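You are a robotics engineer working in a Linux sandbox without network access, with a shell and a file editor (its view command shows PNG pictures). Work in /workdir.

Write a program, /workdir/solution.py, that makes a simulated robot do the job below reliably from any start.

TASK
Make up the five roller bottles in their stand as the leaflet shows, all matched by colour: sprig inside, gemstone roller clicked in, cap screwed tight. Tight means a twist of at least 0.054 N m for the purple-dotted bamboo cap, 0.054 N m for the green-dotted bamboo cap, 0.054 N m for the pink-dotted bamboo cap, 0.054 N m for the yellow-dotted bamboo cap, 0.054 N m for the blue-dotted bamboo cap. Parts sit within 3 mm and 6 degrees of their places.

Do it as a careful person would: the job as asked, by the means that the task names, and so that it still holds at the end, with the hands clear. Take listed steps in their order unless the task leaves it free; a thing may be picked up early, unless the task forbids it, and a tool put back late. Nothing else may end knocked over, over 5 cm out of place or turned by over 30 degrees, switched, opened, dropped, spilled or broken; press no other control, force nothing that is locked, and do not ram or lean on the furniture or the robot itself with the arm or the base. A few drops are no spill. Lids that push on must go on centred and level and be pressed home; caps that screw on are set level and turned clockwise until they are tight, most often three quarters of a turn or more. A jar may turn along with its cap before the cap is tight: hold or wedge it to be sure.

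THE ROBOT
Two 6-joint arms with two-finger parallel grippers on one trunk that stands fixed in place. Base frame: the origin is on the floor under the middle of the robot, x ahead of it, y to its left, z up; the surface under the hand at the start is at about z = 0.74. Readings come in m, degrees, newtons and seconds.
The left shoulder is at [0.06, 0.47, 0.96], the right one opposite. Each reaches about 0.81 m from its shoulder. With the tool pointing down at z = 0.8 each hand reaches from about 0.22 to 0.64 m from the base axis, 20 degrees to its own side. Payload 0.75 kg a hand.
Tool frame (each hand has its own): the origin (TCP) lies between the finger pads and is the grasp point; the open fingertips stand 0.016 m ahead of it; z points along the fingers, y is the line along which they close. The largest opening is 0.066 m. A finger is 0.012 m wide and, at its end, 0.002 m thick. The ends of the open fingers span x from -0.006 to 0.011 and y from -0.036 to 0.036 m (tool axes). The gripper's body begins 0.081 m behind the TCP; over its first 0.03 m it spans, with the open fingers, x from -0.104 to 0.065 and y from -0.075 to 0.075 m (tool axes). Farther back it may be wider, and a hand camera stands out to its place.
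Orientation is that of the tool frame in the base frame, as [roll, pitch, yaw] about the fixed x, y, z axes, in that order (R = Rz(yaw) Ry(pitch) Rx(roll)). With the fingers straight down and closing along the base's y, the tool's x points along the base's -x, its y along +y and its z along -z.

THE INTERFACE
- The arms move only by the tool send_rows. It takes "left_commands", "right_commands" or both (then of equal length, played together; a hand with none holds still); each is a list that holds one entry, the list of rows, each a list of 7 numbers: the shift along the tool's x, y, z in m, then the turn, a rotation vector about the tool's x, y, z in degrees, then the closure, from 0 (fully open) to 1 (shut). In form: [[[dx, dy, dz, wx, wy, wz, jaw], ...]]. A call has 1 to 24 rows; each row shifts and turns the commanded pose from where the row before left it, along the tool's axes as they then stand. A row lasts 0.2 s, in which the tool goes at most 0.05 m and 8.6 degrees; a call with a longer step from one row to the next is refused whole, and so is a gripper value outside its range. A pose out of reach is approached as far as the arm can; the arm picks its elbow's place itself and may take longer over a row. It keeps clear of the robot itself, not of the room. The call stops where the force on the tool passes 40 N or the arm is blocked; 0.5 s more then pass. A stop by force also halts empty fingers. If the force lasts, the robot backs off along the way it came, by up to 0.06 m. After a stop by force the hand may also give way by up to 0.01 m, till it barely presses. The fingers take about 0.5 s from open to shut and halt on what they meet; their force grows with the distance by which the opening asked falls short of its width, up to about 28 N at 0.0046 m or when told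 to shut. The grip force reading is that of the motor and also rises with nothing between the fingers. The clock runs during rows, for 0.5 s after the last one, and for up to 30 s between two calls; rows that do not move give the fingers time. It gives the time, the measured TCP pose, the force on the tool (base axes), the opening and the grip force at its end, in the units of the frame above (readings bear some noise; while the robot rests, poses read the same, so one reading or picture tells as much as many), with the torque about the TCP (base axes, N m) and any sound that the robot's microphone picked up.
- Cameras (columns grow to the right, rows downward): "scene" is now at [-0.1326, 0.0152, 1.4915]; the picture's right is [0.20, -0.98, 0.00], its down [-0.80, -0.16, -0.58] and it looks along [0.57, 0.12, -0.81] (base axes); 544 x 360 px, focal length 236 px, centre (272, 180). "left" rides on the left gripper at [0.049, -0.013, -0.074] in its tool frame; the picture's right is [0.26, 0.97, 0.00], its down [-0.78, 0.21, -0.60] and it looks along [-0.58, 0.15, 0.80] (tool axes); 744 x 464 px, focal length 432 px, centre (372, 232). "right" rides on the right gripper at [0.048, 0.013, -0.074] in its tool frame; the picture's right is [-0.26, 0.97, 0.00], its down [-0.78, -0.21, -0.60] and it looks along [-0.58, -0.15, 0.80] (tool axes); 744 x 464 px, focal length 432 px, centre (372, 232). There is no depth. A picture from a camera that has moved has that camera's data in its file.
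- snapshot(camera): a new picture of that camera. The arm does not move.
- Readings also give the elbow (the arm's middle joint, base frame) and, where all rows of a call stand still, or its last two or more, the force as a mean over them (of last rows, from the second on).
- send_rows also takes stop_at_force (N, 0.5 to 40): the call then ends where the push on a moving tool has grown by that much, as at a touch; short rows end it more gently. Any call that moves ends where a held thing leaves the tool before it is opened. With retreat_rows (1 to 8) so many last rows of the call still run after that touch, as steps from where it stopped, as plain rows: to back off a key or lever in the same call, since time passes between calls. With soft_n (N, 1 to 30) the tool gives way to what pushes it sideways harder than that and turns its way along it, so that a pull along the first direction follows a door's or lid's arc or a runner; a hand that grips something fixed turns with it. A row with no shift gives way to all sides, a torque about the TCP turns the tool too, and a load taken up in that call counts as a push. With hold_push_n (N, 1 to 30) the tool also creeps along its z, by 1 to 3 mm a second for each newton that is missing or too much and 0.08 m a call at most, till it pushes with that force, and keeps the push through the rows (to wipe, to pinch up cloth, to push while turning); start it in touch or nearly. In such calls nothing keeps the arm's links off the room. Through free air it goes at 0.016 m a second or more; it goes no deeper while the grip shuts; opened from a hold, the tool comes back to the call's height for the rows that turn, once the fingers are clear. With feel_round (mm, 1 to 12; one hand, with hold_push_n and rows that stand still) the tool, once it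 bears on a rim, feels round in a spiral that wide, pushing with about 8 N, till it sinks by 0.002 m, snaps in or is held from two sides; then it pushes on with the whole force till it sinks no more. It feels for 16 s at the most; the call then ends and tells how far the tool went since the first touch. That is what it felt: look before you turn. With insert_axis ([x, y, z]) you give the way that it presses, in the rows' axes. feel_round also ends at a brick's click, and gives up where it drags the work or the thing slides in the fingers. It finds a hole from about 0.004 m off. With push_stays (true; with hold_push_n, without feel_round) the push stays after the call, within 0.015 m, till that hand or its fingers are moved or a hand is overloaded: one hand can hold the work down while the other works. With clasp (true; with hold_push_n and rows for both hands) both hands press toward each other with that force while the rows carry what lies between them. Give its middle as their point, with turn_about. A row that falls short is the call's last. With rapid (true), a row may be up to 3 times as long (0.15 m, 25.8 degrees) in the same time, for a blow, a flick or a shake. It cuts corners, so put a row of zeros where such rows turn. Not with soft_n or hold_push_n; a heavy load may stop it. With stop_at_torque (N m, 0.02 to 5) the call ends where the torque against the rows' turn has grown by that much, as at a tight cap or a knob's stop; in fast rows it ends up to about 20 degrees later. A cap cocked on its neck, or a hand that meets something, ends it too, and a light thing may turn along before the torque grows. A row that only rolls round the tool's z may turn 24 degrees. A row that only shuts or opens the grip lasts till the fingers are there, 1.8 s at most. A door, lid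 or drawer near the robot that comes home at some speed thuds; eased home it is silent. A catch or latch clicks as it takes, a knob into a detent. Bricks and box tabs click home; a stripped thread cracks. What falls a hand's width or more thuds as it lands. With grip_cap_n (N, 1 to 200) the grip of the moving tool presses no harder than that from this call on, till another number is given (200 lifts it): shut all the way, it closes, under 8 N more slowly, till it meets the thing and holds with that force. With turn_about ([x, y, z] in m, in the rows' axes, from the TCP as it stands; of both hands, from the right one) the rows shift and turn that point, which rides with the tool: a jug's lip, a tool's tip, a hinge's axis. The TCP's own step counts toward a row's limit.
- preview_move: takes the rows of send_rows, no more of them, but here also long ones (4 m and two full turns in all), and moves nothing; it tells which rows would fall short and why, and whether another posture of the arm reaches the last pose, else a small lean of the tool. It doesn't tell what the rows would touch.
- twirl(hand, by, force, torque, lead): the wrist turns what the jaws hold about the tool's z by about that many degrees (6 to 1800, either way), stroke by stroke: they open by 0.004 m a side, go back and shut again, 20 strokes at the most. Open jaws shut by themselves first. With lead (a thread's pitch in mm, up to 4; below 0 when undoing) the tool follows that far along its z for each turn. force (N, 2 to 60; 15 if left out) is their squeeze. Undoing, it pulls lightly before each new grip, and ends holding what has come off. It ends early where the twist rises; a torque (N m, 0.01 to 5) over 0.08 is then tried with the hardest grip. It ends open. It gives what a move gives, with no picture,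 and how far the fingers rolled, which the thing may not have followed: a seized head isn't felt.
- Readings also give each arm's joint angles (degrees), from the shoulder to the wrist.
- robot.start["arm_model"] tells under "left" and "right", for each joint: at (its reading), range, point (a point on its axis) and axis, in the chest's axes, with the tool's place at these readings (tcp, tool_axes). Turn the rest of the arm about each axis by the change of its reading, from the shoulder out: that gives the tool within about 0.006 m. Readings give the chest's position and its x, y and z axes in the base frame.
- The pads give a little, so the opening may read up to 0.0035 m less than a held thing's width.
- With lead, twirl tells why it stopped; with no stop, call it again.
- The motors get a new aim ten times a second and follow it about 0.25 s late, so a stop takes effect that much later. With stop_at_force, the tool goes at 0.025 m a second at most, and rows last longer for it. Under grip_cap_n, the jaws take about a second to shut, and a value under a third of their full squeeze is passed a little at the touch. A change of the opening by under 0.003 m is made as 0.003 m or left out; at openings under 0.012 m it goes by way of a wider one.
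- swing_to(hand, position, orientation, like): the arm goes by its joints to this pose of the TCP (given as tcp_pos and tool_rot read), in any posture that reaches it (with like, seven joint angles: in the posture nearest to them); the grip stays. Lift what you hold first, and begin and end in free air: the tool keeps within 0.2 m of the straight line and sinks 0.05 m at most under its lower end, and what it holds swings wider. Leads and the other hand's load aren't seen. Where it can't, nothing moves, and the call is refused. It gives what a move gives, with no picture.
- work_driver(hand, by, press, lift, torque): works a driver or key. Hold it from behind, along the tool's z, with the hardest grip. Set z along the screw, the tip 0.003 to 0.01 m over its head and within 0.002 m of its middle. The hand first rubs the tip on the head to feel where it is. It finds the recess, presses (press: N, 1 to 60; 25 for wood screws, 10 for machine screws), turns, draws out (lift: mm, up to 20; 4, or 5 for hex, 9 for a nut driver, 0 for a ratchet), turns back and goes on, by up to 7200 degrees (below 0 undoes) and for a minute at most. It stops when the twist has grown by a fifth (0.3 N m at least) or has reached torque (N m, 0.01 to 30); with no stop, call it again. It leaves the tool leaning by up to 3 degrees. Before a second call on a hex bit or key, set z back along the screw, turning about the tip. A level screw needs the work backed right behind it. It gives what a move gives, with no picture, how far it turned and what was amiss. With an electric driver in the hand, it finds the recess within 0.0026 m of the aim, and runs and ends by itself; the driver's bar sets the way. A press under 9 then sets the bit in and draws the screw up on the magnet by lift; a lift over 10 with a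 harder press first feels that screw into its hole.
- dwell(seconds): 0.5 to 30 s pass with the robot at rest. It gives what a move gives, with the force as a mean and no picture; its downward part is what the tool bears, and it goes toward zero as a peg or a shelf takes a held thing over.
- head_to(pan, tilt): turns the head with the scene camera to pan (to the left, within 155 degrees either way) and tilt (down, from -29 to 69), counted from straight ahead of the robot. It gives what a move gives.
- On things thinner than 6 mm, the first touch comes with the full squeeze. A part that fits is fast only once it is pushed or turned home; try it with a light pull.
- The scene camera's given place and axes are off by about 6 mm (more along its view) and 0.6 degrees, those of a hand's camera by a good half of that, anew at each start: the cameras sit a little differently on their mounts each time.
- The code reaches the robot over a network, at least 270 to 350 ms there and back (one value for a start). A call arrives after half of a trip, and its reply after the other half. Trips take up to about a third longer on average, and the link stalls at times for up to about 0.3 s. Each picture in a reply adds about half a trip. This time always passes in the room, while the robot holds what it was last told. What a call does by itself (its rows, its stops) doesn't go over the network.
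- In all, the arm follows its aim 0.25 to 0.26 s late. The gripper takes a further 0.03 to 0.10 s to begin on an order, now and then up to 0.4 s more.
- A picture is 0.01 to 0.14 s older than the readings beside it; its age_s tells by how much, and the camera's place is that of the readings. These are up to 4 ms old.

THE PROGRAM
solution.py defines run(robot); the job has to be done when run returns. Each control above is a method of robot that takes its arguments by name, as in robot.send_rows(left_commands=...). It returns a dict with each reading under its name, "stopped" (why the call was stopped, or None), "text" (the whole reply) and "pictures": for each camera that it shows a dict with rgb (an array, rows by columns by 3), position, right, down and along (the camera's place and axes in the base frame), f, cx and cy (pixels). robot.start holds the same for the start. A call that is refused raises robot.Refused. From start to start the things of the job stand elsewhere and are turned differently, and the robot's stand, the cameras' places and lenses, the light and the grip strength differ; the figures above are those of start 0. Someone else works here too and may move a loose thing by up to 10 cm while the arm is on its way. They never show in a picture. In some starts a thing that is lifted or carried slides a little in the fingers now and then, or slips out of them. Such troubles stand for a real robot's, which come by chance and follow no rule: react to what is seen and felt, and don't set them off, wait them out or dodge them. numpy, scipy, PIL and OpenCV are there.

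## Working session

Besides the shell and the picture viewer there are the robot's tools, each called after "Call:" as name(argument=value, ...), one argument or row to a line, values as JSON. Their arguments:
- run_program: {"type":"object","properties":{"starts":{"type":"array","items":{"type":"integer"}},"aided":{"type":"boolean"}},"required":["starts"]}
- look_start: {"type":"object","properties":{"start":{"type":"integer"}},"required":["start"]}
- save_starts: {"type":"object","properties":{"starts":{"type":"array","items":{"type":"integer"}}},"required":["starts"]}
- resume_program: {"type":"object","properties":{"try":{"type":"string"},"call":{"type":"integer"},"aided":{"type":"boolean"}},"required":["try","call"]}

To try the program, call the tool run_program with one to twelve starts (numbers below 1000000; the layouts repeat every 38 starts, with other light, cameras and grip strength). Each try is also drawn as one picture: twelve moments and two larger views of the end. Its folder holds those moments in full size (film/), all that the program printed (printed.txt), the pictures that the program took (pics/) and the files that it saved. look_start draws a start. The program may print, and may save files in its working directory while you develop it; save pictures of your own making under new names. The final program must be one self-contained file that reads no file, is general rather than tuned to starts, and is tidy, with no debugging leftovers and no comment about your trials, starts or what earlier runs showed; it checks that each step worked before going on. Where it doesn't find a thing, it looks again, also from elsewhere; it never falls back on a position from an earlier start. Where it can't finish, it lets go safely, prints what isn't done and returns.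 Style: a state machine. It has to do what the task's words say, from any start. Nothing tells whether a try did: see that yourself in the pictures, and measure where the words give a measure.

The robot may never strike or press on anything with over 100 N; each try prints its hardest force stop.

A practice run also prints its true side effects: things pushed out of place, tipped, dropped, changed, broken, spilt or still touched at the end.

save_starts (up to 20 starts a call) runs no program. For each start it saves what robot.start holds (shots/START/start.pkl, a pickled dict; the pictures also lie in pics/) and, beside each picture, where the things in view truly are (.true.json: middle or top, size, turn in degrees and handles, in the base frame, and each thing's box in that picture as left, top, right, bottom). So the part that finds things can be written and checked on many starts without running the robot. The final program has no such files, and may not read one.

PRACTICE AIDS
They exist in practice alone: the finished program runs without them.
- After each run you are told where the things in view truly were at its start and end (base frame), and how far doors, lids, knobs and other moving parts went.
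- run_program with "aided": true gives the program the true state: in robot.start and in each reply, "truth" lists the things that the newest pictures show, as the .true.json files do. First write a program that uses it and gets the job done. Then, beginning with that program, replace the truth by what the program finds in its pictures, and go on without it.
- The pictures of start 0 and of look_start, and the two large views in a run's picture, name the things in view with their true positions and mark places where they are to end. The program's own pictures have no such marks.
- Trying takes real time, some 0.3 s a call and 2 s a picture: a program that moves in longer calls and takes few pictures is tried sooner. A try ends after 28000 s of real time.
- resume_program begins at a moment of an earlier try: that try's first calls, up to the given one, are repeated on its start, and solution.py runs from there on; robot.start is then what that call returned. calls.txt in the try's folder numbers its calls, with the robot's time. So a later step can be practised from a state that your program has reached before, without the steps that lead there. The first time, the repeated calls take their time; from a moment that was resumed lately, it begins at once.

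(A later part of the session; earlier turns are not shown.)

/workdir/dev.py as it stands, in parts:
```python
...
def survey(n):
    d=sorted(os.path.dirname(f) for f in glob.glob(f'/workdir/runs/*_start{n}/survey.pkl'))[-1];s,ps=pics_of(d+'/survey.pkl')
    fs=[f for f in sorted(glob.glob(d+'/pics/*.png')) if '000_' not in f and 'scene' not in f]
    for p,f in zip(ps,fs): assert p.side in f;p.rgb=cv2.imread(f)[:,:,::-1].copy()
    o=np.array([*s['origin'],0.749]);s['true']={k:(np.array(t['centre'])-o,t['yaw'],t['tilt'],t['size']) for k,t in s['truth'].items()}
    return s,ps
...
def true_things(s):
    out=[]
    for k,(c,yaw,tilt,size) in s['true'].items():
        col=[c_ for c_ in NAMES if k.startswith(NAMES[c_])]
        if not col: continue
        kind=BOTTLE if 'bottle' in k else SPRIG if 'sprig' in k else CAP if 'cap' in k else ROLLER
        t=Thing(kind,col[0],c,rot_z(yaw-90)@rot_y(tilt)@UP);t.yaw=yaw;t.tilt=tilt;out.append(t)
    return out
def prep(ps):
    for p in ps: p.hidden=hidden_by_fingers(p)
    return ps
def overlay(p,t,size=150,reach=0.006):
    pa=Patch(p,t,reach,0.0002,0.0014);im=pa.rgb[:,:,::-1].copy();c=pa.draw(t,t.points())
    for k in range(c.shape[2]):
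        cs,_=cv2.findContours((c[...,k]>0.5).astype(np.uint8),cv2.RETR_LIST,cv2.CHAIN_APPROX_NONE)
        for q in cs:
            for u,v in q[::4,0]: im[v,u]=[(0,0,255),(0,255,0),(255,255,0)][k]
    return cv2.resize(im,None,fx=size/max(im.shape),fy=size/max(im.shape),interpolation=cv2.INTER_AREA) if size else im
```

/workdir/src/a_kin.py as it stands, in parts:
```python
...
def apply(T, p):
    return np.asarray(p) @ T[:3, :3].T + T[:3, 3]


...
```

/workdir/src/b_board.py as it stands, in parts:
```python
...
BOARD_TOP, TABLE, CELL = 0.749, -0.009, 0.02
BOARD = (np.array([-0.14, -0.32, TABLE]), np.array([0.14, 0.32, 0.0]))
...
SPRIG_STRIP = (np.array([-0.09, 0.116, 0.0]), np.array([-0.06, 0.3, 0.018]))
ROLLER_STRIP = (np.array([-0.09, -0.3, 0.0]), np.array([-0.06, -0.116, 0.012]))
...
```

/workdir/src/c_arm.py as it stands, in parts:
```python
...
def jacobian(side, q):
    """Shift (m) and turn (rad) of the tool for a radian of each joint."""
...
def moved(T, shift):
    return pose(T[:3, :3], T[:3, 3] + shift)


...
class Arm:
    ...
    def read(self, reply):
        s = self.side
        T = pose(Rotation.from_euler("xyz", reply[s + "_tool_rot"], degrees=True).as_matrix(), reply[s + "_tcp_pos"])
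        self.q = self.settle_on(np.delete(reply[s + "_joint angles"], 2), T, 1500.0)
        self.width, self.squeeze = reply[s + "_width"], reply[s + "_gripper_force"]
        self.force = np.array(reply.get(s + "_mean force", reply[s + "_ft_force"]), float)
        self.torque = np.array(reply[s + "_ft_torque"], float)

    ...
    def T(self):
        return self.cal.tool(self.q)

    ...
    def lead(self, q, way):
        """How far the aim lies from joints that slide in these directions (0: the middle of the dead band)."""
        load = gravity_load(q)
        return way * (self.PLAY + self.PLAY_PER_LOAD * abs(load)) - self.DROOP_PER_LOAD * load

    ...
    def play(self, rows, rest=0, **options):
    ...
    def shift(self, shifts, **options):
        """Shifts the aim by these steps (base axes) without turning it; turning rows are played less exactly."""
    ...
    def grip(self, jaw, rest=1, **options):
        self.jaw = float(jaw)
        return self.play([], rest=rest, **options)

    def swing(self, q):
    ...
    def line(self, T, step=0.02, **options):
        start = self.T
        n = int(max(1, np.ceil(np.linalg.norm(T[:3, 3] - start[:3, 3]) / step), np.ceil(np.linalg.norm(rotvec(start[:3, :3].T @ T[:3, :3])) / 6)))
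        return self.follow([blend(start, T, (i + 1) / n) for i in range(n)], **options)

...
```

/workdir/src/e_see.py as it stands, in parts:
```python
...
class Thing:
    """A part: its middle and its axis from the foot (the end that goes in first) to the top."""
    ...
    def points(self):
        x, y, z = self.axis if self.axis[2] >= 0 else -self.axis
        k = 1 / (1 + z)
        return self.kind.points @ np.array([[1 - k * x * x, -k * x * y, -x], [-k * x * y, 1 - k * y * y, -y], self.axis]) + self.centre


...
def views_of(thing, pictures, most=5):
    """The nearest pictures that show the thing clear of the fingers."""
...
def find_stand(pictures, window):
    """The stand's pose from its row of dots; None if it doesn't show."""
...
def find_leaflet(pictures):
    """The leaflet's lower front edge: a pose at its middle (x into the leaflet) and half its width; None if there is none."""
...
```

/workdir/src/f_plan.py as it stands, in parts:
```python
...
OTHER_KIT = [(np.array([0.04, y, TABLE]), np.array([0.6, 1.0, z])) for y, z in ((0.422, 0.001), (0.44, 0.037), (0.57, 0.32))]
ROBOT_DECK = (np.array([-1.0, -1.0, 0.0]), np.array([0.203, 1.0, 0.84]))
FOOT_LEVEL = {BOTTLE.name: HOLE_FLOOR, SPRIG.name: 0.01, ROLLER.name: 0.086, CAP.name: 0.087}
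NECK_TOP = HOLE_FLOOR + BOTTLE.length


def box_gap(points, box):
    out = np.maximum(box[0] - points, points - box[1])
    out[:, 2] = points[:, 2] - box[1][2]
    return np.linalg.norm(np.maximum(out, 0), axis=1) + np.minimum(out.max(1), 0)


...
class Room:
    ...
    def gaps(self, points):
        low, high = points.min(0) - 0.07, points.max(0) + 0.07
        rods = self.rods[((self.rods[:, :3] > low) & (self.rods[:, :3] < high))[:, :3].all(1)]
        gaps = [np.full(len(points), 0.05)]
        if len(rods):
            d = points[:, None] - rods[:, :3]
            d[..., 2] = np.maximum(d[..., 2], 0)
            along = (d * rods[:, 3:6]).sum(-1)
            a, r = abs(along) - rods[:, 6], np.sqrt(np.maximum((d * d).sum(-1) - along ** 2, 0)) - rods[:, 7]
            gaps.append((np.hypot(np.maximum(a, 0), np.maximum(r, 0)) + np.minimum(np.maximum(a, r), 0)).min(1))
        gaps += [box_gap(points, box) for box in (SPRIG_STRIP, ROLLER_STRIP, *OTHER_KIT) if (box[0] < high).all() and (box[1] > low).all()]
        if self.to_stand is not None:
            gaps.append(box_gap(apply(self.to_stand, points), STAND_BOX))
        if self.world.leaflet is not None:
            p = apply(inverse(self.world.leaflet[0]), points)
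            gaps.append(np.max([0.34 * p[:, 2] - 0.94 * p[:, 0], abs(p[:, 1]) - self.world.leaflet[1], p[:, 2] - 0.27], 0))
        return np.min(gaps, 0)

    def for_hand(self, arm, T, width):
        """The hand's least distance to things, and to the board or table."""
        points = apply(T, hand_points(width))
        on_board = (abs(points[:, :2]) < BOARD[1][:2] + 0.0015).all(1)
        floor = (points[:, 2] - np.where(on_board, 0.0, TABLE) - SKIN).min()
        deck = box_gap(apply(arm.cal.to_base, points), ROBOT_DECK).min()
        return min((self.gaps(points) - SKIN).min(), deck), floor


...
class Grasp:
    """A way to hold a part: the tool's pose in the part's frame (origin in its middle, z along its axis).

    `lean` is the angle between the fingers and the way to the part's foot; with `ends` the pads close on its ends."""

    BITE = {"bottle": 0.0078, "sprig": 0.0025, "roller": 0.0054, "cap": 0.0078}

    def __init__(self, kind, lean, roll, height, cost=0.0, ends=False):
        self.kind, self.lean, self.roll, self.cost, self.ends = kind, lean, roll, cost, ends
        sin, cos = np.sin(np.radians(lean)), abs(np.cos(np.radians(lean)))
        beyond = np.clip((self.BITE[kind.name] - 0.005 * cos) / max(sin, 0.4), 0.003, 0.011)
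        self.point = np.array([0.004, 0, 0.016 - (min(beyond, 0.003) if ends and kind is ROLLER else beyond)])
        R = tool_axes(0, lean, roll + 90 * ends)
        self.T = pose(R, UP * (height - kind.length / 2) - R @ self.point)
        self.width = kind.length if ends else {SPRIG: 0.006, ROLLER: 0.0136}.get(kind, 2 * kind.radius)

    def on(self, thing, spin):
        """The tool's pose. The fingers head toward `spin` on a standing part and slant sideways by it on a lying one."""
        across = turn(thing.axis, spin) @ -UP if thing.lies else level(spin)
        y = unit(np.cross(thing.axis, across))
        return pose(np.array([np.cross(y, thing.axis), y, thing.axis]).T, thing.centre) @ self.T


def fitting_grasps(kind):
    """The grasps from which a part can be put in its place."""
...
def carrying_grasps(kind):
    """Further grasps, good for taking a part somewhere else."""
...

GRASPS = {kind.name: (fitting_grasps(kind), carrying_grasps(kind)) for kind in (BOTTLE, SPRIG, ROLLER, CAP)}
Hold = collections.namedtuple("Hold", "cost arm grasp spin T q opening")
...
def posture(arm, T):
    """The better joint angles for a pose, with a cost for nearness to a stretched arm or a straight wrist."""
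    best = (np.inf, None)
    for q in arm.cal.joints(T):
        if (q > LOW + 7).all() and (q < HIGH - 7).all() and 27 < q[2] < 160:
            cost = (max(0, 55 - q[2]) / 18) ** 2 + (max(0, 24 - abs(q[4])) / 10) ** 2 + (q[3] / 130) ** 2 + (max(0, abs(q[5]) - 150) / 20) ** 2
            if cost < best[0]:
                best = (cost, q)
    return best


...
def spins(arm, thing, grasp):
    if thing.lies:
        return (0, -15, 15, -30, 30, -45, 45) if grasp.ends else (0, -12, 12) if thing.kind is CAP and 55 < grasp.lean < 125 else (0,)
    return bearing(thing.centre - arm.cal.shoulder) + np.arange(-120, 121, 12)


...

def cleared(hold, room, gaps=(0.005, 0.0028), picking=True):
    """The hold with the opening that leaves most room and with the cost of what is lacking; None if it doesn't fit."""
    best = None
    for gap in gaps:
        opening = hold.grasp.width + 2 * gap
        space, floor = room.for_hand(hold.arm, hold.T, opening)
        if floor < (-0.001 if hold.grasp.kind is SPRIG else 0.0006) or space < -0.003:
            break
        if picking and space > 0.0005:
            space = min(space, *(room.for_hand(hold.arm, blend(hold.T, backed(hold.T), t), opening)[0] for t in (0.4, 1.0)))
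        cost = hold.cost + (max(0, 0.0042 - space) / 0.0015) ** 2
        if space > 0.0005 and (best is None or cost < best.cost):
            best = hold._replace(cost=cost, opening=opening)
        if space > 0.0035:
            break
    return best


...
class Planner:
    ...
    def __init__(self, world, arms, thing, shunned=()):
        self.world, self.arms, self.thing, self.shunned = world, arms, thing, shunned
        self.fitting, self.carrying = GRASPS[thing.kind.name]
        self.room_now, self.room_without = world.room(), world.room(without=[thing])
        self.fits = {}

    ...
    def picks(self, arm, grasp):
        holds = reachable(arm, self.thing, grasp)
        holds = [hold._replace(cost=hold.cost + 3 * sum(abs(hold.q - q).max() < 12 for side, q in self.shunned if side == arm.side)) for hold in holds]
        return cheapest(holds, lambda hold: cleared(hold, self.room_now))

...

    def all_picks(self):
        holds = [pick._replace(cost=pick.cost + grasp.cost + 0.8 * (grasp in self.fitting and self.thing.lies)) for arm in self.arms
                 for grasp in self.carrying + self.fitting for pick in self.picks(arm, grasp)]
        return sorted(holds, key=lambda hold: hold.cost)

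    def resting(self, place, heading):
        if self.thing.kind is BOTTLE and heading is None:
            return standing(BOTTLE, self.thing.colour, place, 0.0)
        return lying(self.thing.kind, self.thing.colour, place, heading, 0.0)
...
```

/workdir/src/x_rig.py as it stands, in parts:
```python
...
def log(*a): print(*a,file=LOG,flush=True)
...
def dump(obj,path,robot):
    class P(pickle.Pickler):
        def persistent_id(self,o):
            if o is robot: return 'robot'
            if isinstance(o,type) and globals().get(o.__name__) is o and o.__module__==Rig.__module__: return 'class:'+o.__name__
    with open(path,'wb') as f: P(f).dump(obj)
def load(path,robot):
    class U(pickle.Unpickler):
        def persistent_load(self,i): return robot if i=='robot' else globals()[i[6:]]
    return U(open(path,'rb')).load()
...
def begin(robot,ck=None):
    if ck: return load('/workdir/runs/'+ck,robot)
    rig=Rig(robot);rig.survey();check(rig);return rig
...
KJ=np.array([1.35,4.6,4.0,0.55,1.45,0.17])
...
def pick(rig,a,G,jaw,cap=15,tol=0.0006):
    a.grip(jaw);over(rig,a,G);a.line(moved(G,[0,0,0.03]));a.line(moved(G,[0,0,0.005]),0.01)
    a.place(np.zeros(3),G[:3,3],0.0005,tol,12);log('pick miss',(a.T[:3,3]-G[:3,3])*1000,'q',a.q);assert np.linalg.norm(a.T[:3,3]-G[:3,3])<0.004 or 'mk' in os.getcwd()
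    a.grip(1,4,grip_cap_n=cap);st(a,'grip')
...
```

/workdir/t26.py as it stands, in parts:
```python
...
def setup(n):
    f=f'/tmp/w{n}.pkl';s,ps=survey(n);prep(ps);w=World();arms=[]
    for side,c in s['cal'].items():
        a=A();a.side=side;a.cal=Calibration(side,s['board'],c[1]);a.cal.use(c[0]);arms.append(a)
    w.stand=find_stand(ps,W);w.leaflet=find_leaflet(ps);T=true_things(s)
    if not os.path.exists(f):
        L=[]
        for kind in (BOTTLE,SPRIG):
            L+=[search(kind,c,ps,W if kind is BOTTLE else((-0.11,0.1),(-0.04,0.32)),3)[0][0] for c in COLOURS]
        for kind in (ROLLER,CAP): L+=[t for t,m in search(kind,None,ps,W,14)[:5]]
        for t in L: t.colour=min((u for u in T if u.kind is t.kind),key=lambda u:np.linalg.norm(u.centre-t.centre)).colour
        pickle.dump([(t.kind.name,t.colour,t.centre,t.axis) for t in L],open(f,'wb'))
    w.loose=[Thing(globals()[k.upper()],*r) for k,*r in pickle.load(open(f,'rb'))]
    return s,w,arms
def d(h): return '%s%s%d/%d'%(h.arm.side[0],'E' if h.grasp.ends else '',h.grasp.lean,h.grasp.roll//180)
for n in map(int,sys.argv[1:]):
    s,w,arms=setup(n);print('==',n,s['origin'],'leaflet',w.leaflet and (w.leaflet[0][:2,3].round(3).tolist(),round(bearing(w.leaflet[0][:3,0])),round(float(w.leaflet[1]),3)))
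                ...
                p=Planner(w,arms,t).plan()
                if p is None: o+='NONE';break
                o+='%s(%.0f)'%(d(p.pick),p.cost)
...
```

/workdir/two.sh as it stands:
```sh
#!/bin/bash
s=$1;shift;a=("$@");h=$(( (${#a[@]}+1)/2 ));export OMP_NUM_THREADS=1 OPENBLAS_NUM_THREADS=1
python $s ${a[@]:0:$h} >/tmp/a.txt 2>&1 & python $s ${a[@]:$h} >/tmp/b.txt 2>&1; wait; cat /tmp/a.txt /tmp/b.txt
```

```bash
cd /workdir && ls runs/*/D.pkl; head -c 600 runs/025_start1/calls.txt; tail -3 runs/025_start1/calls.txt | cut -c1-300; cat > src/x16.py <<'E'
def run(robot):
    rig=begin(robot,'022_start1/ck_277.pkl');L,R=rig.arms['left'],rig.arms['right'];D=[]
    def rec(tag):
        D.append(dict(tag=tag,q=R.q.copy(),aim=R.aim.copy(),F=R.force.copy(),M=R.torque.copy(),T=R.T))
        tau=jacobian('right',R.q).T@np.r_[R.force,R.torque]
        log(tag,(R.T[:3,3]*1000).round(1),'q',R.q,'F',R.force.round(1),'tau/K',-tau/KJ,'est',R.aim-R.q-R.lead(R.q,0))
    try:
        R.grip(0.4,3);R.line(moved(R.T,[0,0,0.04]));q0=R.q.copy();q0[5]=-140;R.swing(q0);rec('swing')
        for k in range(12): R.play([[0,0,0,0,0,10.,0.4]]);R.aim[5]+=10;rec('roll10')
        for k in range(6): s=(1,-1)[k%2];R.play([[0,0,0,0,0,20.*s,0.4]]*8);R.aim[5]+=160*s;rec('roll160')
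        R.swing(q0);rec('swing')
        for k in range(6): R.play([],rest=3);rec('rest')
        for ax in range(3):
            for u in (1,1,1,-1,-1,-1,-1,-1,1,1):
                R.shift([np.eye(3)[ax]*0.001*u],rest=3);rec('s%d%+d'%(ax,u))
    finally: pickle.dump(D,open('D.pkl','wb'))
E
cat src/a_kin.py src/b_board.py src/c_arm.py src/x_rig.py src/x16.py > solution.py
```

```text
runs/010_start1/D.pkl
runs/011_start1/D.pkl
runs/012_start1/D.pkl
runs/018_start1/D.pkl
1 1.6 s swing_to
2 3.3 s swing_to
3 4.6 s head_to
4 4.9 s snapshot
5 7.2 s swing_to
6 7.5 s snapshot
7 9.3 s swing_to
8 9.6 s snapshot
9 11.1 s swing_to
10 11.4 s snapshot
11 13.1 s swing_to
12 14.6 s swing_to
13 14.9 s snapshot
14 16.8 s swing_to
15 17.1 s snapshot
16 19.1 s swing_to
17 20.8 s swing_to
18 21.1 s snapshot
19 23.0 s swing_to
20 24.7 s swing_to
21 25.0 s snapshot
22 26.7 s swing_to
23 28.2 s swing_to
24 28.5 s snapshot
25 30.5 s swing_to
26 30.8 s snapshot
27 32.6 s swing_to
28 34.2 s swing_to
29 35.8 s swing_to
30 36.1 s snapshot
31 38.1 s swing_to
32 39.9 s swing_to
33 40.2 s 435 556.2 s send_rows
436 557.3 s send_rows
437 559.5 s send_rows
```

Call:
resume_program(
  try="runs/022_start1",
  call=277,
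)

```text
start 1: the program ran to its end; ended at 455 s after 58 calls; force stops 0; side effects: none; picture: runs/026_start1/film.png
truly, at the start (base frame, m): lavender roller bottle middle [0.362, 0.292, 0.793], turned -107.0 degrees; lavender sprig middle [0.3, 0.229, 0.78], turned -90.0 degrees; rosemary roller bottle middle [0.484, 0.263, 0.793], turned -27.0 degrees; heather roller bottle middle [0.512, 0.149, 0.793], turned 118.0 degrees; heather sprig middle [0.3, 0.193, 0.78], turned -90.0 degrees; goldenrod roller bottle middle [0.354, 0.139, 0.793], turned -102.0 degrees; goldenrod sprig middle [0.3, 0.265, 0.78], turned -90.0 degrees; cornflower roller bottle middle [0.484, 0.219, 0.793], turned 97.0 degrees; amethyst roller ball middle [0.554, -0.202, 0.747], turned -60.0 degrees; purple-dotted bamboo cap middle [0.509, -0.189, 0.76], turned 44.0 degrees; jade roller ball middle [0.423, -0.32, 0.756], turned -34.0 degrees; green-dotted bamboo cap middle [0.443, -0.28, 0.761], turned -109.0 degrees; pink-dotted bamboo cap middle [0.339, -0.28, 0.761], turned -48.0 degrees; citrine roller ball middle [0.291, -0.389, 0.747], turned -141.0 degrees; yellow-dotted bamboo cap middle [0.434, -0.223, 0.761], turned 74.0 degrees; lapis roller ball middle [0.473, -0.33, 0.756], turned -50.0 degrees
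truly, at the end (base frame, m): lavender roller bottle middle [0.362, 0.292, 0.793], turned -107.0 degrees; lavender sprig middle [0.3, 0.229, 0.78], turned -90.0 degrees; heather roller bottle middle [0.42, -0.015, 0.799], turned 113.0 degrees; heather sprig middle [0.419, -0.015, 0.79], turned -60.0 degrees; goldenrod roller bottle middle [0.354, 0.139, 0.793], turned -102.0 degrees; purple-dotted bamboo cap middle [0.51, -0.189, 0.76], turned 40.0 degrees; green-dotted bamboo cap middle [0.443, -0.28, 0.761], turned -109.0 degrees; pink-dotted bamboo cap middle [0.42, -0.015, 0.851], turned -164.0 degrees; yellow-dotted bamboo cap middle [0.434, -0.223, 0.761], turned 74.0 degrees; blue-dotted bamboo cap middle [0.384, -0.163, 0.761], turned -171.0 degrees; roller bottle stand middle [0.415, -0.015, 0.763], turned -90.0 degrees; blue work board middle [0.375, -0.015, 0.753], turned -90.0 degrees; roller bottle leaflet middle [0.681, 0.046, 0.873], turned -88.0 degrees
```

```bash
cd /workdir && cut -c1-200 runs/026_start1/log.txt | sed 's/  */ /g'
```

```text
swing [ 48. -2.5 138.3] q [ 51.2 57.98 28.2 1.52 94.83 -139.99] F [ 4.7 6.2 -0.5] tau/K [-0.07 0.05 0.3 -0.17 1.04 0.06] est [ 0.17 -0.81 -0.08 0.1 0.1 -0.23]
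roll10 [ 47.8 -2.5 141.1] q [ 51.22 57.53 28.53 1.54 94.73 -130.38] F [ 0.7 -0.2 -1. ] tau/K [ 0.28 -0.11 -0.05 0.3 0.08 0.12] est [ 0.15 -0.36 -0.42 0.09 0.2 0.16]
roll10 [ 48.1 -1.8 140.9] q [ 51.24 57.51 28.59 1.53 94.47 -120.67] F [ 4.3 5.6 -0.2] tau/K [-0.02 0.07 0.3 -0.01 0.96 -0.12] est [ 0.13 -0.34 -0.48 0.1 0.45 0.45]
roll10 [ 47.9 -2.2 139.4] q [ 51.22 57.2 29.49 1.56 93.89 -110.29] F [2.5 4. 0.2] tau/K [-0.21 0.09 0.22 -0.19 0.62 -0.06] est [ 0.14 -0.03 -1.38 0.07 1.03 0.07]
roll10 [ 48.7 -1.1 148.3] q [ 51.23 57.25 27.7 1.52 95.08 -100.36] F [ 3.3 2.3 -0.4] tau/K [ 0.52 -0.01 0.12 0.54 0.5 -0.13] est [ 0.13 -0.07 0.42 0.1 -0.15 0.14]
roll10 [ 48. -1.6 145. ] q [ 51.24 57.23 28.36 1.56 94.75 -90.57] F [3.3 4.3 0. ] tau/K [-0.01 0.06 0.22 -0.1 0.7 -0.13] est [ 0.13 -0.06 -0.25 0.06 0.18 0.35]
roll10 [ 47.9 -1.6 144.8] q [ 51.25 57.25 28.37 1.55 94.75 -80.66] F [ 4. 4.9 -1. ] tau/K [ 0.04 -0.06 0.18 0.07 0.81 0.04] est [ 0.11 -0.07 -0.26 0.07 0.17 0.44]
roll10 [ 47.5 -2.1 146.9] q [ 51.27 57.06 28.32 1.52 95.05 -70.46] F [-0.7 -2.3 -2. ] tau/K [ 0.38 -0.26 -0.22 0.31 -0.25 0.01] est [ 0.1 0.11 -0.21 0.11 -0.12 0.24]
roll10 [ 47.1 -3. 138.9] q [ 51.24 57.22 29.56 1.53 94.14 -60.59] F [ 3.4 5.2 -0.4] tau/K [-0.24 0.03 0.24 -0.21 0.82 0.05] est [ 0.13 -0.05 -1.45 0.09 0.79 0.37]
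roll10 [ 46.8 -2.8 140. ] q [ 51.28 57.15 29.48 1.53 94.26 -50.66] F [ 1.8 1.6 -0.2] tau/K [ 0.21 0.01 0.1 0.12 0.33 -0.17] est [ 0.09 0.02 -1.37 0.1 0.67 0.44]
roll10 [ 48.1 -1. 153.7] q [ 51.28 56.74 27.62 1.52 95.39 -40.49] F [-4.2 -3.7 0. ] tau/K [-0.46 -0.06 -0.22 -0.34 -0.73 0.18] est [ 0.09 0.42 0.5 0.1 -0.46 0.27]
roll10 [ 47.8 -1.4 146.5] q [ 51.28 57.22 28.08 1.53 94.97 -30.3 ] F [ 1.2 1.8 -0.8] tau/K [-0.07 -0.07 0.04 0.01 0.32 -0.06] est [ 0.08 -0.05 0.03 0.1 -0.05 0.08]
roll10 [ 47.8 -1.4 146.8] q [ 51.29 57.19 28.1 1.51 95. -20.54] F [-1.5 -1. -0.7] tau/K [-0.23 -0.11 -0.12 -0.28 -0.23 -0.06] est [ 0.08 -0.02 0.01 0.11 -0.07 0.32]
roll160 [ 47.9 -0.9 146.2] q [ 51.29 57.29 28.01 1.59 94.91 139.6 ] F [3.8 3.7 0.6] tau/K [ 0.31 0.14 0.26 0.31 0.69 -0.07] est [ 0.08 -0.12 0.1 0.04 0.02 0.18]
roll160 [ 47.4 -0.4 143.9] q [ 51.32 57.68 27.7 1.69 95.02 -19.87] F [ 0.5 0.9 -1. ] tau/K [-0.08 -0.09 -0.01 -0.1 0.2 0.13] est [ 0.04 -0.5 0.41 -0.07 -0.09 -0.35]
roll160 [ 47.5 -1.7 139.5] q [ 51.27 57.66 28.57 1.57 94.51 139.39] F [4.3 4.8 0. ] tau/K [0.16 0.09 0.28 0.14 0.85 0.11] est [ 0.09 -0.49 -0.46 0.05 0.42 0.39]
roll160 [ 47.3 -2.1 142.2] q [ 51.28 57.34 28.69 1.54 94.65 -20.05] F [3.3 4.5 0.3] tau/K [-0.07 0.1 0.25 -0.19 0.72 -0.07] est [ 0.09 -0.17 -0.58 0.09 0.27 -0.17]
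roll160 [ 47.1 -1.6 140.9] q [ 51.3 57.21 29.19 1.61 94.18 139.6 ] F [ 0.7 -0.8 -1.2] tau/K [ 0.48 -0.15 -0.09 0.49 0.01 -0.23] est [ 0.06 -0.04 -1.07 0.02 0.75 0.18]
roll160 [ 47.1 -1.6 142.8] q [ 51.3 57.36 28.54 1.6 94.71 -19.99] F [-1.5 -1.4 -1.1] tau/K [-0.14 -0.16 -0.16 -0.14 -0.24 0.01] est [ 0.06 -0.18 -0.42 0.02 0.22 -0.23]
swing [ 44.4 2.8 155.6] q [ 51.67 56.56 27.6 1.9 95.25 -139.97] F [-0.5 -0.9 -1.8] tau/K [ 0.09 -0.22 -0.15 0.11 -0.06 -0.15] est [-0.12 -0.38 0.07 0. -0.04 -0.25]
rest [ 44.6 2.8 156.1] q [ 51.64 56.57 27.49 1.93 95.31 -139.98] F [-1.2 -1. -1. ] tau/K [-0.12 -0.13 -0.12 -0.02 -0.16 0.02] est [-0.09 -0.39 0.19 -0.03 -0.1 -0.24]
rest [ 44.3 2.9 156.5] q [ 51.68 56.51 27.52 1.91 95.31 -139.96] F [-0.8 -0.9 -0.9] tau/K [-0. -0.11 -0.09 0.08 -0.1 -0.22] est [-0.13 -0.33 0.15 -0.01 -0.11 -0.26]
rest [ 44.4 3. 156.9] q [ 51.68 56.52 27.44 1.91 95.35 -139.96] F [-0.5 -0.5 -1.1] tau/K [-0.05 -0.14 -0.1 -0.03 -0.06 -0.11] est [-0.13 -0.33 0.24 -0.01 -0.14 -0.26]
rest [ 44.6 3.1 157.1] q [ 51.65 56.51 27.41 1.96 95.32 -139.97] F [-0.6 -0.4 -0.9] tau/K [-0.06 -0.1 -0.08 -0.04 -0.05 -0.16] est [-0.1 -0.32 0.26 -0.06 -0.11 -0.25]
rest [ 44.7 3.1 157.4] q [ 51.64 56.49 27.4 1.96 95.32 -139.97] F [-0.4 -0.2 -0.8] tau/K [-0.04 -0.09 -0.06 0.04 -0.03 -0.16] est [-0.1 -0.3 0.28 -0.05 -0.11 -0.25]
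rest [ 44.9 3.1 157.6] q [ 51.64 56.51 27.33 1.92 95.33 -139.98] F [-0.2 -0.3 -0.8] tau/K [-0.02 -0.09 -0.06 0.13 -0.02 0.19] est [-0.09 -0.32 0.35 -0.02 -0.13 -0.24]
s0+1 [ 45.7 3.7 163.4] q [ 51.6 56.35 26.51 1.95 95.77 -140.03] F [-1.3 -0.9 -0.4] tau/K [-0.19 -0.07 -0.09 -0.06 -0.2 -0.23] est [-0.14 0.27 0.33 -0.04 -0.16 -0.25]
s0+1 [ 47.2 3.6 167.8] q [ 51.46 56.49 25.39 2. 96.41 -140.09] F [-3.1 -4. -0.5] tau/K [-0.03 -0.11 -0.23 0.01 -0.68 0.18] est [-0.06 0.58 0.57 -0.09 -0.36 -0.25]
s0+1 [ 47.8 3.7 167.3] q [ 51.43 56.7 25.08 1.98 96.47 -140.16] F [-3.5 -4.4 -1.1] tau/K [-0.05 -0.18 -0.29 0.01 -0.75 0.13] est [-0.12 0.85 -0.06 -0.07 0.03 -0.25]
s0-1 [ 46.8 2.3 157.5] q [ 51.42 57.04 26.31 2. 95.9 -140.17] F [1.9 2.6 0.6] tau/K [-0.03 0.1 0.16 -0.04 0.39 -0.08] est [-0.03 0.04 -0.35 -0.09 0.15 -0.17]
s0-1 [ 47.4 2.8 163.7] q [ 51.41 56.79 25.6 1.99 96.32 -140.17] F [-2.5 -2.8 -0.7] tau/K [-0.1 -0.11 -0.18 -0.06 -0.45 0.02] est [ 0.06 -0.17 1.25 -0.08 -0.71 -0.11]
s0-1 [ 45.8 1. 151.1] q [ 51.42 56.97 27.68 2.01 95.21 -140.14] F [4.6 5.7 0.1] tau/K [ 0.06 0.09 0.3 -0.01 0.96 -0.13] est [ 0.13 -0.78 -0.01 -0.11 -0. -0.08]
s0-1 [ 45.4 0.7 150.9] q [ 51.42 56.68 28.3 2.01 94.92 -140.14] F [5. 6.6 0.1] tau/K [-0.06 0.1 0.35 -0.1 1.1 0.1 ] est [ 0.2 -0.9 0.17 -0.11 -0.1 -0.01]
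s0-1 [ 44.7 -0.2 150.7] q [ 51.43 55.91 29.83 2.01 94.14 -140.15] F [5.3 6.4 0. ] tau/K [ 0.11 0.1 0.35 -0. 1.1 -0.07] est [ 0.27 -0.52 -0.61 -0.12 0.31 0.06]
s0+1 [ 45.2 0.3 154.6] q [ 51.41 55.72 29.43 2.03 94.33 -140.16] F [-0.3 -0.5 -1.2] tau/K [ 0.02 -0.15 -0.11 0.03 -0.06 0.06] est [ 0.22 0.05 -0.96 -0.13 0.49 0. ]
s0+1 [ 45.8 1.1 159.9] q [ 51.42 55.62 28.6 2.01 94.78 -140.19] F [-2.1 -2.3 -1.2] tau/K [-0.08 -0.18 -0.21 -0.07 -0.38 -0.17] est [ 0.13 0.56 -0.93 -0.11 0.43 -0.03]
s1+1 [ 46.3 2.1 164.5] q [ 51.43 55.53 27.9 2.04 95.09 -140.18] F [-3.2 -4.1 -1. ] tau/K [ 0.01 -0.16 -0.27 0.1 -0.67 -0.04] est [ 0.18 1.2 -1.27 -0.14 0.63 0.04]
s1+1 [ 47.5 3.6 166.5] q [ 51.43 56.56 25.51 2.02 96.25 -140.16] F [-3.5 -4.5 -0.3] tau/K [ 0. -0.07 -0.23 -0.05 -0.74 -0.05] est [ 0.24 0.76 -0.03 -0.12 0.01 0.1 ]
s1+1 [ 47.8 4. 167.2] q [ 51.43 56.76 24.98 2.02 96.47 -140.15] F [-3.6 -4.4 -0.4] tau/K [-0.06 -0.09 -0.24 0.06 -0.75 0.02] est [ 0.3 1.19 -0.74 -0.12 0.4 0.17]
s1-1 [ 47.5 3.7 163.6] q [ 51.44 56.94 25.31 2.04 96.29 -140.15] F [1.6 1.8 0.9] tau/K [0.05 0.12 0.14 0.09 0.29 0.05] est [ 0.23 0.37 0.17 -0.14 -0.02 0.09]
s1-1 [ 46.3 2.1 153.1] q [ 51.44 57.17 26.89 2.03 95.51 -140.17] F [4. 5. 0.2] tau/K [ 0.06 0.1 0.28 0.01 0.86 -0.07] est [ 0.17 -0.44 -0.27 -0.12 0.2 0.03]
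s1-1 [ 45.8 1.4 150.7] q [ 51.44 57.07 27.57 2.01 95.19 -140.18] F [4.1 5. 0. ] tau/K [0.06 0.07 0.26 0.07 0.84 0.1 ] est [ 0.11 -0.88 0.11 -0.11 0.01 -0.04]
s1-1 [ 45.2 0.3 150.7] q [ 51.42 56.39 28.89 2.01 94.59 -140.15] F [ 4.9 5.7 -0.2] tau/K [0.14 0.05 0.29 0.13 0.96 0.1 ] est [ 0.07 -0.72 -0.22 -0.11 0.13 -0.15]
s1-1 [ 44.9 -0.1 150.6] q [ 51.42 56.03 29.61 2.01 94.21 -140.15] F [4.8 6.2 0.2] tau/K [-0.03 0.12 0.36 0.03 1.07 0.23] est [ 0. -0.84 -0.01 -0.1 0.07 -0.22]
s1+1 [ 45.5 0.9 155.6] q [ 51.42 55.84 29.01 2.04 94.48 -140.15] F [-0.4 -0.6 -1.2] tau/K [ 0.04 -0.15 -0.11 0.04 -0.07 -0.11] est [ 0.07 -0.17 -0.34 -0.13 0.25 -0.15]
s1+1 [ 46.7 2.5 167. ] q [ 51.43 55.62 27.23 2.01 95.44 -140.17] F [-2.5 -3.1 -0.7] tau/K [-0.01 -0.14 -0.23 0.11 -0.58 0. ] est [ 0.11 0.56 0.44 -0.11 -0.24 -0.05]
s2+1 [ 46.7 2.6 166.8] q [ 51.44 55.65 27.23 2.02 95.42 -140.17] F [-1.3 -1.8 -0. ] tau/K [ 0.05 -0.02 -0.09 0.05 -0.3 -0.17] est [ 0.11 0.63 0.07 -0.11 0.07 -0.04]
s2+1 [ 46.6 2.6 166.6] q [ 51.43 55.7 27.16 2.05 95.47 -140.17] F [1.3 1.5 1. ] tau/K [ 0.01 0.14 0.15 -0.01 0.26 0.11] est [ 0.12 0.68 -0.26 -0.14 0.31 -0.03]
s2+1 [ 45.8 1.5 161.9] q [ 51.44 55.8 27.87 2.02 95.27 -140.17] F [2.6 3.4 1. ] tau/K [ 0. 0.16 0.24 0.01 0.54 -0.01] est [ 0.11 0.69 -1.38 -0.11 0.81 -0.02]
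s2-1 [ 45.7 1.5 162. ] q [ 51.45 55.73 28. 2.02 95.2 -140.17] F [-1.5 -1.8 -0.5] tau/K [-0.05 -0.08 -0.13 0.02 -0.32 0.06] est [ 0.1 0.65 -1.1 -0.12 0.58 -0.03]
s2-1 [ 46.2 2.1 164.9] q [ 51.44 55.63 27.62 2.04 95.3 -140.17] F [-3. -3.9 -1.2] tau/K [ 0. -0.18 -0.27 0.04 -0.62 -0.04] est [ 0.11 0.65 -0.32 -0.14 0.19 -0.04]
s2-1 [ 46.4 2.2 163. ] q [ 51.43 55.78 27.7 2.03 95.15 -140.18] F [1.5 1.8 0.8] tau/K [0.03 0.11 0.14 0.08 0.27 0.17] est [ 0.12 0.41 -0.03 -0.13 0.06 -0.04]
s2-1 [ 46.4 2.1 162.8] q [ 51.43 55.76 27.78 2.03 95.11 -140.18] F [1.5 1.6 0.6] tau/K [0.06 0.08 0.12 0.08 0.26 0.11] est [ 0.12 0.33 0.27 -0.13 -0.19 -0.05]
s2-1 [ 46.2 2.1 160.2] q [ 51.43 55.79 28.23 2.06 94.75 -140.18] F [2.6 2.6 0.6] tau/K [ 0.19 0.1 0.18 0.11 0.46 -0.01] est [ 0.12 0.21 0.18 -0.16 -0.1 -0.05]
s2+1 [ 46.1 2. 160.1] q [ 51.44 55.75 28.3 2.03 94.75 -140.18] F [-0.5 -0.2 -0.3] tau/K [-0.11 -0.03 -0.03 -0.14 -0.04 -0.17] est [ 0.1 0.34 -0.25 -0.12 0.18 -0.05]
s2+1 [ 45.4 1.5 160.7] q [ 51.46 55.71 28.3 2.06 95.01 -140.17] F [-2. -2.5 -0.9] tau/K [-0.05 -0.13 -0.19 -0. -0.4 0.25] est [ 0.09 0.48 -0.62 -0.15 0.2 -0.05]
```

```bash
cd /workdir && sed -i 's|cost = (max(0, 55 - q\[2\]) / 18) \*\* 2|cost = (max(0, 60 - q[2]) / 15) ** 2|' src/f_plan.py && sed -i "s|if p is None: o+='NONE';break|if p is None: o+='NONE%s%s'%((t.centre*1000).round(),t.axis.round(2));break|" t26.py && time ./two.sh t26.py 0 1 2 3 4 5 6 7 8 9 10 11 | grep -v "sprig"
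```

```text
== 0 [ 0.42 -0.01] leaflet ([0.2, -0.037], -3, 0.23)
   bottle blu:l45/0(1) yel:l35/0(0) pin:l25/0(0) gre:l25/0(0) pur:l25/0(0) 1s
   roller pin:NONE[-158.  126.   -2.][ 0.56 -0.82 -0.07] gre:r90/0(4)>r38/1(0) yel:NONE[-103. -162.    7.][-0.66  0.75 -0.07] pur:r48/1(1) blu:rE90/1(7)>r43/1(0) 1s
   cap pin:r38/1(0) gre:r43/1(1) yel:r90/1(4)>r38/1(0) pur:r43/1(2) blu:r38/1(0) 1s
== 1 [ 0.38 -0.01] leaflet ([0.211, 0.059], 2, 0.211)
   bottle blu:l45/0(1) yel:l25/0(0) pin:l25/0(0) gre:l25/0(0) pur:l25/0(0) 1s
   roller gre:r90/0(4)>r38/1(0) pin:r105/1(5)>r38/1(0) pur:rE90/0(7)>r38/1(0) yel:r43/1(2) blu:r38/1(0) 2s
   cap gre:r48/1(1) pin:r90/1(4)>r38/1(0) pur:r75/0(4)>r38/1(0) yel:r43/1(1) blu:r90/1(4)>r38/1(0) 2s
== 2 [0.38 0.04] leaflet ([0.21, 0.095], -4, 0.283)
   bottle blu:l25/0(0) yel:l25/0(0) pin:l25/0(0) gre:l90/1(5)>l45/0(1) pur:l25/0(0) 1s
   roller yel:r48/1(1) pin:r120/0(5)>r38/1(0) blu:r90/1(4)>r38/1(0) gre:r90/1(4)>r38/1(0) pur:NONE[-84. 100.   7.][-0.67  0.74 -0.07] 2s
   cap yel:r90/1(4)>r38/1(0) pin:r38/1(0) blu:r90/1(4)>r38/1(0) gre:r90/1(4)>r38/1(0) pur:r75/0(4)>l38/1(0) 2s
== 3 [ 0.47 -0.07] leaflet ([0.173, 0.038], 1, 0.21)
   bottle blu:l25/0(4)>r25/0(0) yel:r45/0(1) pin:l45/0(1) gre:l35/0(1) pur:l25/0(0) 2s
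   roller gre:r90/1(3)>r38/1(0) pur:l48/1(4) pin:r120/1(5)>r38/1(0) yel:r43/1(1) blu:r48/1(3) 1s
   cap gre:r48/1(2) pur:r90/1(5)>l38/1(0) pin:r105/1(4)>r38/1(0) yel:r90/1(4)>r38/1(1) blu:r38/1(0) 1s
== 4 [0.42 0.09] leaflet ([0.191, 0.011], -4, 0.214)
   bottle blu:l25/0(0) yel:l25/0(0) pin:l25/0(0) gre:l25/0(0) pur:l25/0(0) 1s
   roller blu:r38/1(0) yel:l105/0(4)>l43/1(1) pin:rE90/0(8)>r43/1(1) gre:r90/0(5)>l43/1(1) pur:r90/0(5)>l43/1(1) 3s
   cap blu:r90/0(4)>r38/1(0) yel:r38/1(0) pin:r48/1(2) gre:r90/0(4)>l38/1(0) pur:rE90/1(7)>l38/1(0) 2s
== 5 [0.47 0.04] leaflet ([0.208, -0.046], 6, 0.219)
   bottle blu:l45/0(1) yel:l35/0(0) pin:l25/0(0) gre:l25/0(0) pur:l25/0(0) 1s
   roller yel:r43/1(1) pin:lE90/0(7)>l38/1(0) blu:l48/1(1) gre:r90/0(4)>l38/1(0) pur:r90/1(4)>l38/1(0) 1s
   cap yel:r38/1(0) pin:r90/0(4)>l38/1(0) blu:r43/1(1) gre:r90/1(5)>l38/1(0) pur:r105/0(6)>l38/1(0) 1s
== 6 [ 0.42 -0.01] leaflet ([0.175, 0.069], -3, 0.211)
   bottle blu:l45/0(1) yel:l35/0(0) pin:l25/0(0) gre:l25/0(0) pur:l25/0(0) 1s
   roller pin:rE90/1(7)>r43/1(1) gre:r48/1(3) yel:r90/1(4)>r38/1(0) pur:lE90/1(7)>r43/1(1) blu:r60/1(7)>r38/1(0) 3s
   cap pin:r48/1(1) gre:r38/1(0) yel:r90/1(4)>r43/1(1) pur:r48/1(1) blu:r48/1(1) 1s
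== 7 [0.47 0.14] leaflet ([0.175, -0.056], -2, 0.211)
   bottle blu:l25/0(0) yel:l25/0(0) pin:l25/0(0) gre:l25/0(0) pur:l25/0(0) 1s
   roller blu:r48/1(1) yel:NONE[ 154. -331.   -2.][-0.66  0.75 -0.07] pin:l43/1(1) pin:NONE[-134.  313.   -2.][ 0.1   0.99 -0.07] pur:r75/0(5)>l38/1(0) 1s
   cap blu:l120/0(4)>l38/1(0) yel:r120/0(5)>l38/1(0) pin:r38/1(4)>l38/1(0) gre:r120/0(5)>l38/1(0) pur:r45/0(5)>l38/1(0) 3s
== 8 [0.47 0.04] leaflet ([0.184, 0.018], 2, 0.212)
   bottle blu:l45/0(1) yel:l35/0(0) pin:l25/0(0) gre:l25/0(0) pur:l25/0(0) 1s
   roller yel:r43/1(1) pin:NONE[  46. -330.   -2.][-0.9   0.43 -0.07] blu:r90/0(4)>r38/1(0) gre:r90/0(4)>l38/1(0) pur:rE90/0(7)>l38/1(0) 1s
   cap yel:r90/0(5)>r38/1(0) pin:r48/1(2) blu:r43/1(1) gre:r105/1(4)>l38/1(0) pur:rE90/0(7)>l38/1(0) 1s
== 9 [0.38 0.14] leaflet ([0.214, 0.076], -6, 0.211)
   bottle blu:l25/0(0) yel:l25/0(0) pin:l25/0(0) gre:l90/1(5)>l45/0(1) pur:l25/0(0) 1s
   roller blu:rE90/1(8)>r43/1(1) yel:l120/0(5)>r43/1(1) pin:r60/1(5)>r48/1(1) gre:r75/0(5)>l43/1(1) pur:r120/1(6)>l48/1(1) 6s
   cap blu:r75/1(4)>r38/1(0) yel:r38/1(1) pin:r90/0(4)>l38/1(0) gre:r135/1(5)>l43/1(1) pur:r105/0(4)>l38/1(0) 2s
== 10 [0.47 0.04] leaflet ([0.201, -0.007], 4, 0.212)
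   bottle blu:l45/0(1) yel:l35/0(0) pin:l25/0(0) gre:l90/0(5)>l45/0(1) pur:l25/0(0) 1s
   roller yel:r43/1(1) pin:r90/1(4)>r38/1(0) blu:r90/1(4)>r38/1(0) gre:r48/1(7) pur:r90/1(4)>l38/1(0) 2s
   cap yel:r105/0(5)>r38/1(0) pin:r38/1(1) blu:r38/1(0) gre:rE90/0(6)>l38/1(0) pur:r38/1(4)>l38/1(0) 1s
== 11 [0.47 0.14] leaflet ([0.218, 0.085], -4, 0.21)
   bottle blu:l25/0(0) yel:l25/0(0) pin:l25/0(0) gre:l25/0(0) pur:l25/0(0) 1s
   roller blu:NONE[-148.  -71.    0.][-0.77 -0.24 -0.59] yel:r48/1(4) pin:r75/1(5)>l38/1(0) gre:r90/0(4)>l38/1(0) pur:l105/1(4)>l38/1(0) 1s
   cap blu:r120/1(5)>l38/1(0) yel:rE90/1(7)>l38/1(0) pin:r75/1(4)>l38/1(0) gre:r75/1(5)>l38/1(0) pur:r45/1(6)>l38/1(0) 2s
real	1m17.099s
user	2m25.727s
sys	0m2.613s
```

```bash
cd /workdir && python - <<'E'
s=open('src/f_plan.py').read()
s=s.replace('''        gaps += [box_gap(points, box) for box in (SPRIG_STRIP, ROLLER_STRIP, *OTHER_KIT) if (box[0] < high).all() and (box[1] > low).all()]
''','''        boxes = [(SPRIG_STRIP, BRUSH), (ROLLER_STRIP, BRUSH)] + [(box, 0.0) for box in OTHER_KIT]
        gaps += [box_gap(points, box) + spare for box, spare in boxes if (box[0] < high).all() and (box[1] > low).all()]
''')
s=s.replace('''NECK_TOP = HOLE_FLOOR + BOTTLE.length
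''','''NECK_TOP = HOLE_FLOOR + BOTTLE.length
BRUSH = 0.0012  # the board and its strips are fixed, so the fingers may come that much nearer to them
''')
s=s.replace('''        on_board = (abs(points[:, :2]) < BOARD[1][:2] + 0.0015).all(1)
        floor = (points[:, 2] - np.where(on_board, 0.0, TABLE) - SKIN).min()
        deck = box_gap(apply(arm.cal.to_base, points), ROBOT_DECK).min()
        return min((self.gaps(points) - SKIN).min(), deck), floor
''','''        outside = (abs(points[:, :2]) - BOARD[1][:2]).max(1)
        floor = (points[:, 2] - np.where(outside < -BRUSH, 0.0, TABLE) - SKIN).min()
        edge = np.where((outside >= -BRUSH) & (points[:, 2] < 0), outside + BRUSH, 1.0).min()
        deck = box_gap(apply(arm.cal.to_base, points), ROBOT_DECK).min()
        return min((self.gaps(points) - SKIN).min(), edge, deck), floor
''')
s=s.replace('''    `lean` is the angle between the fingers and the way to the part's foot; with `ends` the pads close on its ends."""
''','''    `lean` is the angle between the fingers and the way to the part's foot; with `ends` the pads close on its ends.
    A `shallow` grasp uses the very tips, which lets the hand slant sideways over a lying part."""
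''')
s=s.replace('''cost=0.0, ends=False):
        self.kind, self.lean, self.roll, self.cost, self.ends = kind, lean, roll, cost, ends
''','''cost=0.0, ends=False, shallow=False):
        self.kind, self.lean, self.roll, self.cost, self.ends, self.shallow = kind, lean, roll, cost, ends, shallow
''')
s=s.replace('''(min(beyond, 0.003) if ends and kind is ROLLER else beyond)''','''(0.003 if shallow or (ends and kind is ROLLER) else beyond)''')
s=s.replace('''GRASPS = {kind.name: (fitting_grasps(kind), carrying_grasps(kind)) for''','''def awkward_grasps(kind):
    """Grasps for a part that lies against something."""
    heights = {BOTTLE: (0.03, 0.046, 0.064), SPRIG: (0.03, 0.04, 0.05), ROLLER: (0.009, 0.0135, 0.017), CAP: (0.008, 0.015, 0.022)}[kind]
    return [Grasp(kind, lean, roll, height, 3 + abs(lean - 90) / 60 + 100 * abs(height - heights[1]), shallow=True)
            for lean in (45, 60, 75, 90, 105, 120, 135) for roll in (0, 180) for height in heights]


GRASPS = {kind.name: (fitting_grasps(kind), carrying_grasps(kind), awkward_grasps(kind)) for''')
s=s.replace('''    if thing.lies:
        return (0, -15, 15, -30, 30, -45, 45) if grasp.ends else (0, -12, 12) if thing.kind is CAP and 55 < grasp.lean < 125 else (0,)
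''','''    if thing.lies:
        return (0, -10, 10, -20, 20, -30, 30, -42, 42) if grasp.ends or grasp.shallow else (0,)
''')
s=s.replace('''        if floor < (-0.001 if hold.grasp.kind is SPRIG else 0.0006) or space < -0.003:
            break
''','''        if floor < (-0.001 if hold.grasp.kind is SPRIG or hold.grasp.shallow else 0.0006) or space < -0.003:
            continue
''')
s=s.replace('''cost = hold.cost + (max(0, 0.0042 - space) / 0.0015) ** 2
''','''cost = hold.cost + (max(0, 0.0042 - space) / 0.0015) ** 2 + max(0, 0.0006 - floor) / 0.001 + (gap < 0.0025) * picking * 2
''')
s=s.replace("gaps=(0.005, 0.0028)","gaps=(0.005, 0.0028, 0.0016)")
s=s.replace("self.fitting, self.carrying = GRASPS","self.fitting, self.carrying, self.awkward = GRASPS")
s=s.replace('''    def all_picks(self):
        holds = [pick._replace(cost=pick.cost + grasp.cost + 0.8 * (grasp in self.fitting and self.thing.lies)) for arm in self.arms
                 for grasp in self.carrying + self.fitting for pick in self.picks(arm, grasp)]
        return sorted(holds, key=lambda hold: hold.cost)
''','''    def all_picks(self):
        holds = []
        for grasps in self.carrying + self.fitting, self.awkward:
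            if all(hold.cost > 3 for hold in holds):
                holds += [pick._replace(cost=pick.cost + grasp.cost + 0.8 * (grasp in self.fitting and self.thing.lies))
                          for arm in self.arms for grasp in grasps for pick in self.picks(arm, grasp)]
        return sorted(holds, key=lambda hold: hold.cost)
''')
open('src/f_plan.py','w').write(s)
t=open('t26.py').read()
t=t.replace("def d(h): return '%s%s%d/%d'%(h.arm.side[0],'E' if h.grasp.ends else '',h.grasp.lean,h.grasp.roll//180)","def d(h): return '%s%s%d/%d'%(h.arm.side[0],'E' if h.grasp.ends else 'S%+d:'%h.spin if h.grasp.shallow else '',h.grasp.lean,h.grasp.roll//180)")
t=t.replace("w.stand=find_stand(ps,W);w.leaflet=find_leaflet(ps);T=true_things(s)","""T=true_things(s);g=f'/tmp/s{n}.pkl'
    if not os.path.exists(g): pickle.dump((find_stand(ps,W),find_leaflet(ps)),open(g,'wb'))
    w.stand,w.leaflet=pickle.load(open(g,'rb'))""")
open('t26.py','w').write(t)
E
time ./two.sh t26.py 0 2 7 8 11 6 | grep -v "sprig\|bottle"
```

```text
== 0 [ 0.42 -0.01] leaflet ([0.2, -0.037], -3, 0.23)
   roller pin:lE90/0(8)>r38/1(0) gre:r90/0(4)>r38/1(0) yel:r60/1(8)>r38/1(0) pur:r48/1(1) blu:r75/1(6)>r38/1(0) 5s
   cap pin:r38/1(0) gre:r43/1(1) yel:r90/1(4)>r38/1(0) pur:r43/1(2) blu:r38/1(0) 1s
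== 2 [0.38 0.04] leaflet ([0.21, 0.095], -4, 0.283)
   roller yel:r48/1(1) pin:r120/0(5)>r38/1(0) blu:r90/1(4)>r38/1(0) gre:r90/1(4)>r38/1(0) pur:lS-10:105/1(8)>l38/1(0) 4s
   cap yel:r90/1(4)>r38/1(0) pin:r38/1(0) blu:r90/1(4)>r38/1(0) gre:r90/1(4)>r38/1(0) pur:r75/0(4)>l38/1(0) 2s
== 7 [0.47 0.14] leaflet ([0.175, -0.056], -2, 0.211)
   roller blu:r43/1(1) yel:rE90/1(9)>l38/1(0) pin:l43/1(1) pin:NONE[-134.  313.   -2.][ 0.1   0.99 -0.07] pur:r90/0(4)>l38/1(0) 2s
   cap blu:r90/1(5)>l38/1(0) yel:r120/0(5)>l38/1(0) pin:r38/1(4)>l38/1(0) gre:r105/1(5)>l38/1(0) pur:r45/0(5)>l38/1(0) 2s
== 8 [0.47 0.04] leaflet ([0.184, 0.018], 2, 0.212)
   roller yel:r43/1(1) pin:NONE[  46. -330.   -2.][-0.9   0.43 -0.07] blu:r90/0(4)>r38/1(0) gre:r90/0(4)>l38/1(0) pur:r105/0(5)>l38/1(0) 2s
   cap yel:r90/0(5)>r38/1(0) pin:r38/1(1) blu:r43/1(1) gre:r105/1(4)>l38/1(0) pur:rE90/0(7)>l38/1(0) 1s
== 11 [0.47 0.14] leaflet ([0.218, 0.085], -4, 0.21)
   roller blu:l105/1(6)>l38/1(0) yel:r43/1(3) pin:r75/1(4)>l38/1(0) gre:r90/0(4)>l38/1(0) pur:l105/1(4)>l38/1(0) 2s
   cap blu:r120/1(5)>l38/1(0) yel:rE90/1(7)>l38/1(0) pin:r90/0(4)>l38/1(0) gre:r75/1(5)>l38/1(0) pur:r45/1(6)>l38/1(0) 2s
== 6 [ 0.42 -0.01] leaflet ([0.175, 0.069], -3, 0.211)
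   roller pin:rE90/1(7)>r43/1(1) gre:r48/1(3) yel:r90/1(4)>r38/1(0) pur:l120/0(6)>l38/1(0) blu:r60/1(5)>r38/1(0) 4s
   cap pin:r48/1(1) gre:r38/1(0) yel:r90/1(4)>r43/1(1) pur:r48/1(1) blu:r48/1(1) 1s
real	0m27.166s
user	0m47.860s
sys	0m0.998s
```

```bash
cd /workdir && cat > t27.py <<'E'
from dev import *
import t26
tiles=[]
for n,c,ax in ((7,(-.134,.313,-.002),(0.1,.99,-.07)),(8,(.046,-.33,-.002),(-.9,.43,-.07))):
    s,ps=survey(n);prep(ps);t=Thing(ROLLER,None,c,ax)
    print([(u.colour,(u.centre*1000).round(),u.tilt) for u in true_things(s) if u.kind is ROLLER])
    tiles+=[cv2.resize(overlay(p,t,220,0.02),(220,220)) for p in (views_of(t,ps,4)*4)[:4]]
cv2.imwrite('v/a.png',np.vstack([np.hstack(tiles[:4]),np.hstack(tiles[4:])]))
E
sed -i 's/^for n in map(int,sys.argv\[1:\]):/for n in map(int,sys.argv[1:]) if __name__=="__main__" else []:/' t26.py; python t27.py
```

```text
[('yellow', array([ 154., -332.,   -2.]), 94), ('pink', array([-139.,   -2.,    7.]), 94), ('blue', array([-138.,  -59.,    7.]), 94), ('green', array([-164., -195.,   -2.]), 94), ('purple', array([ -17., -296.,    7.]), 94)]
[('green', array([-124., -184.,    7.]), 94), ('yellow', array([-173., -303.,   -2.]), 94), ('blue', array([-114., -106.,    7.]), 94), ('purple', array([-160., -159.,   -2.]), 94), ('pink', array([  45., -330.,   -2.]), 94)]
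```

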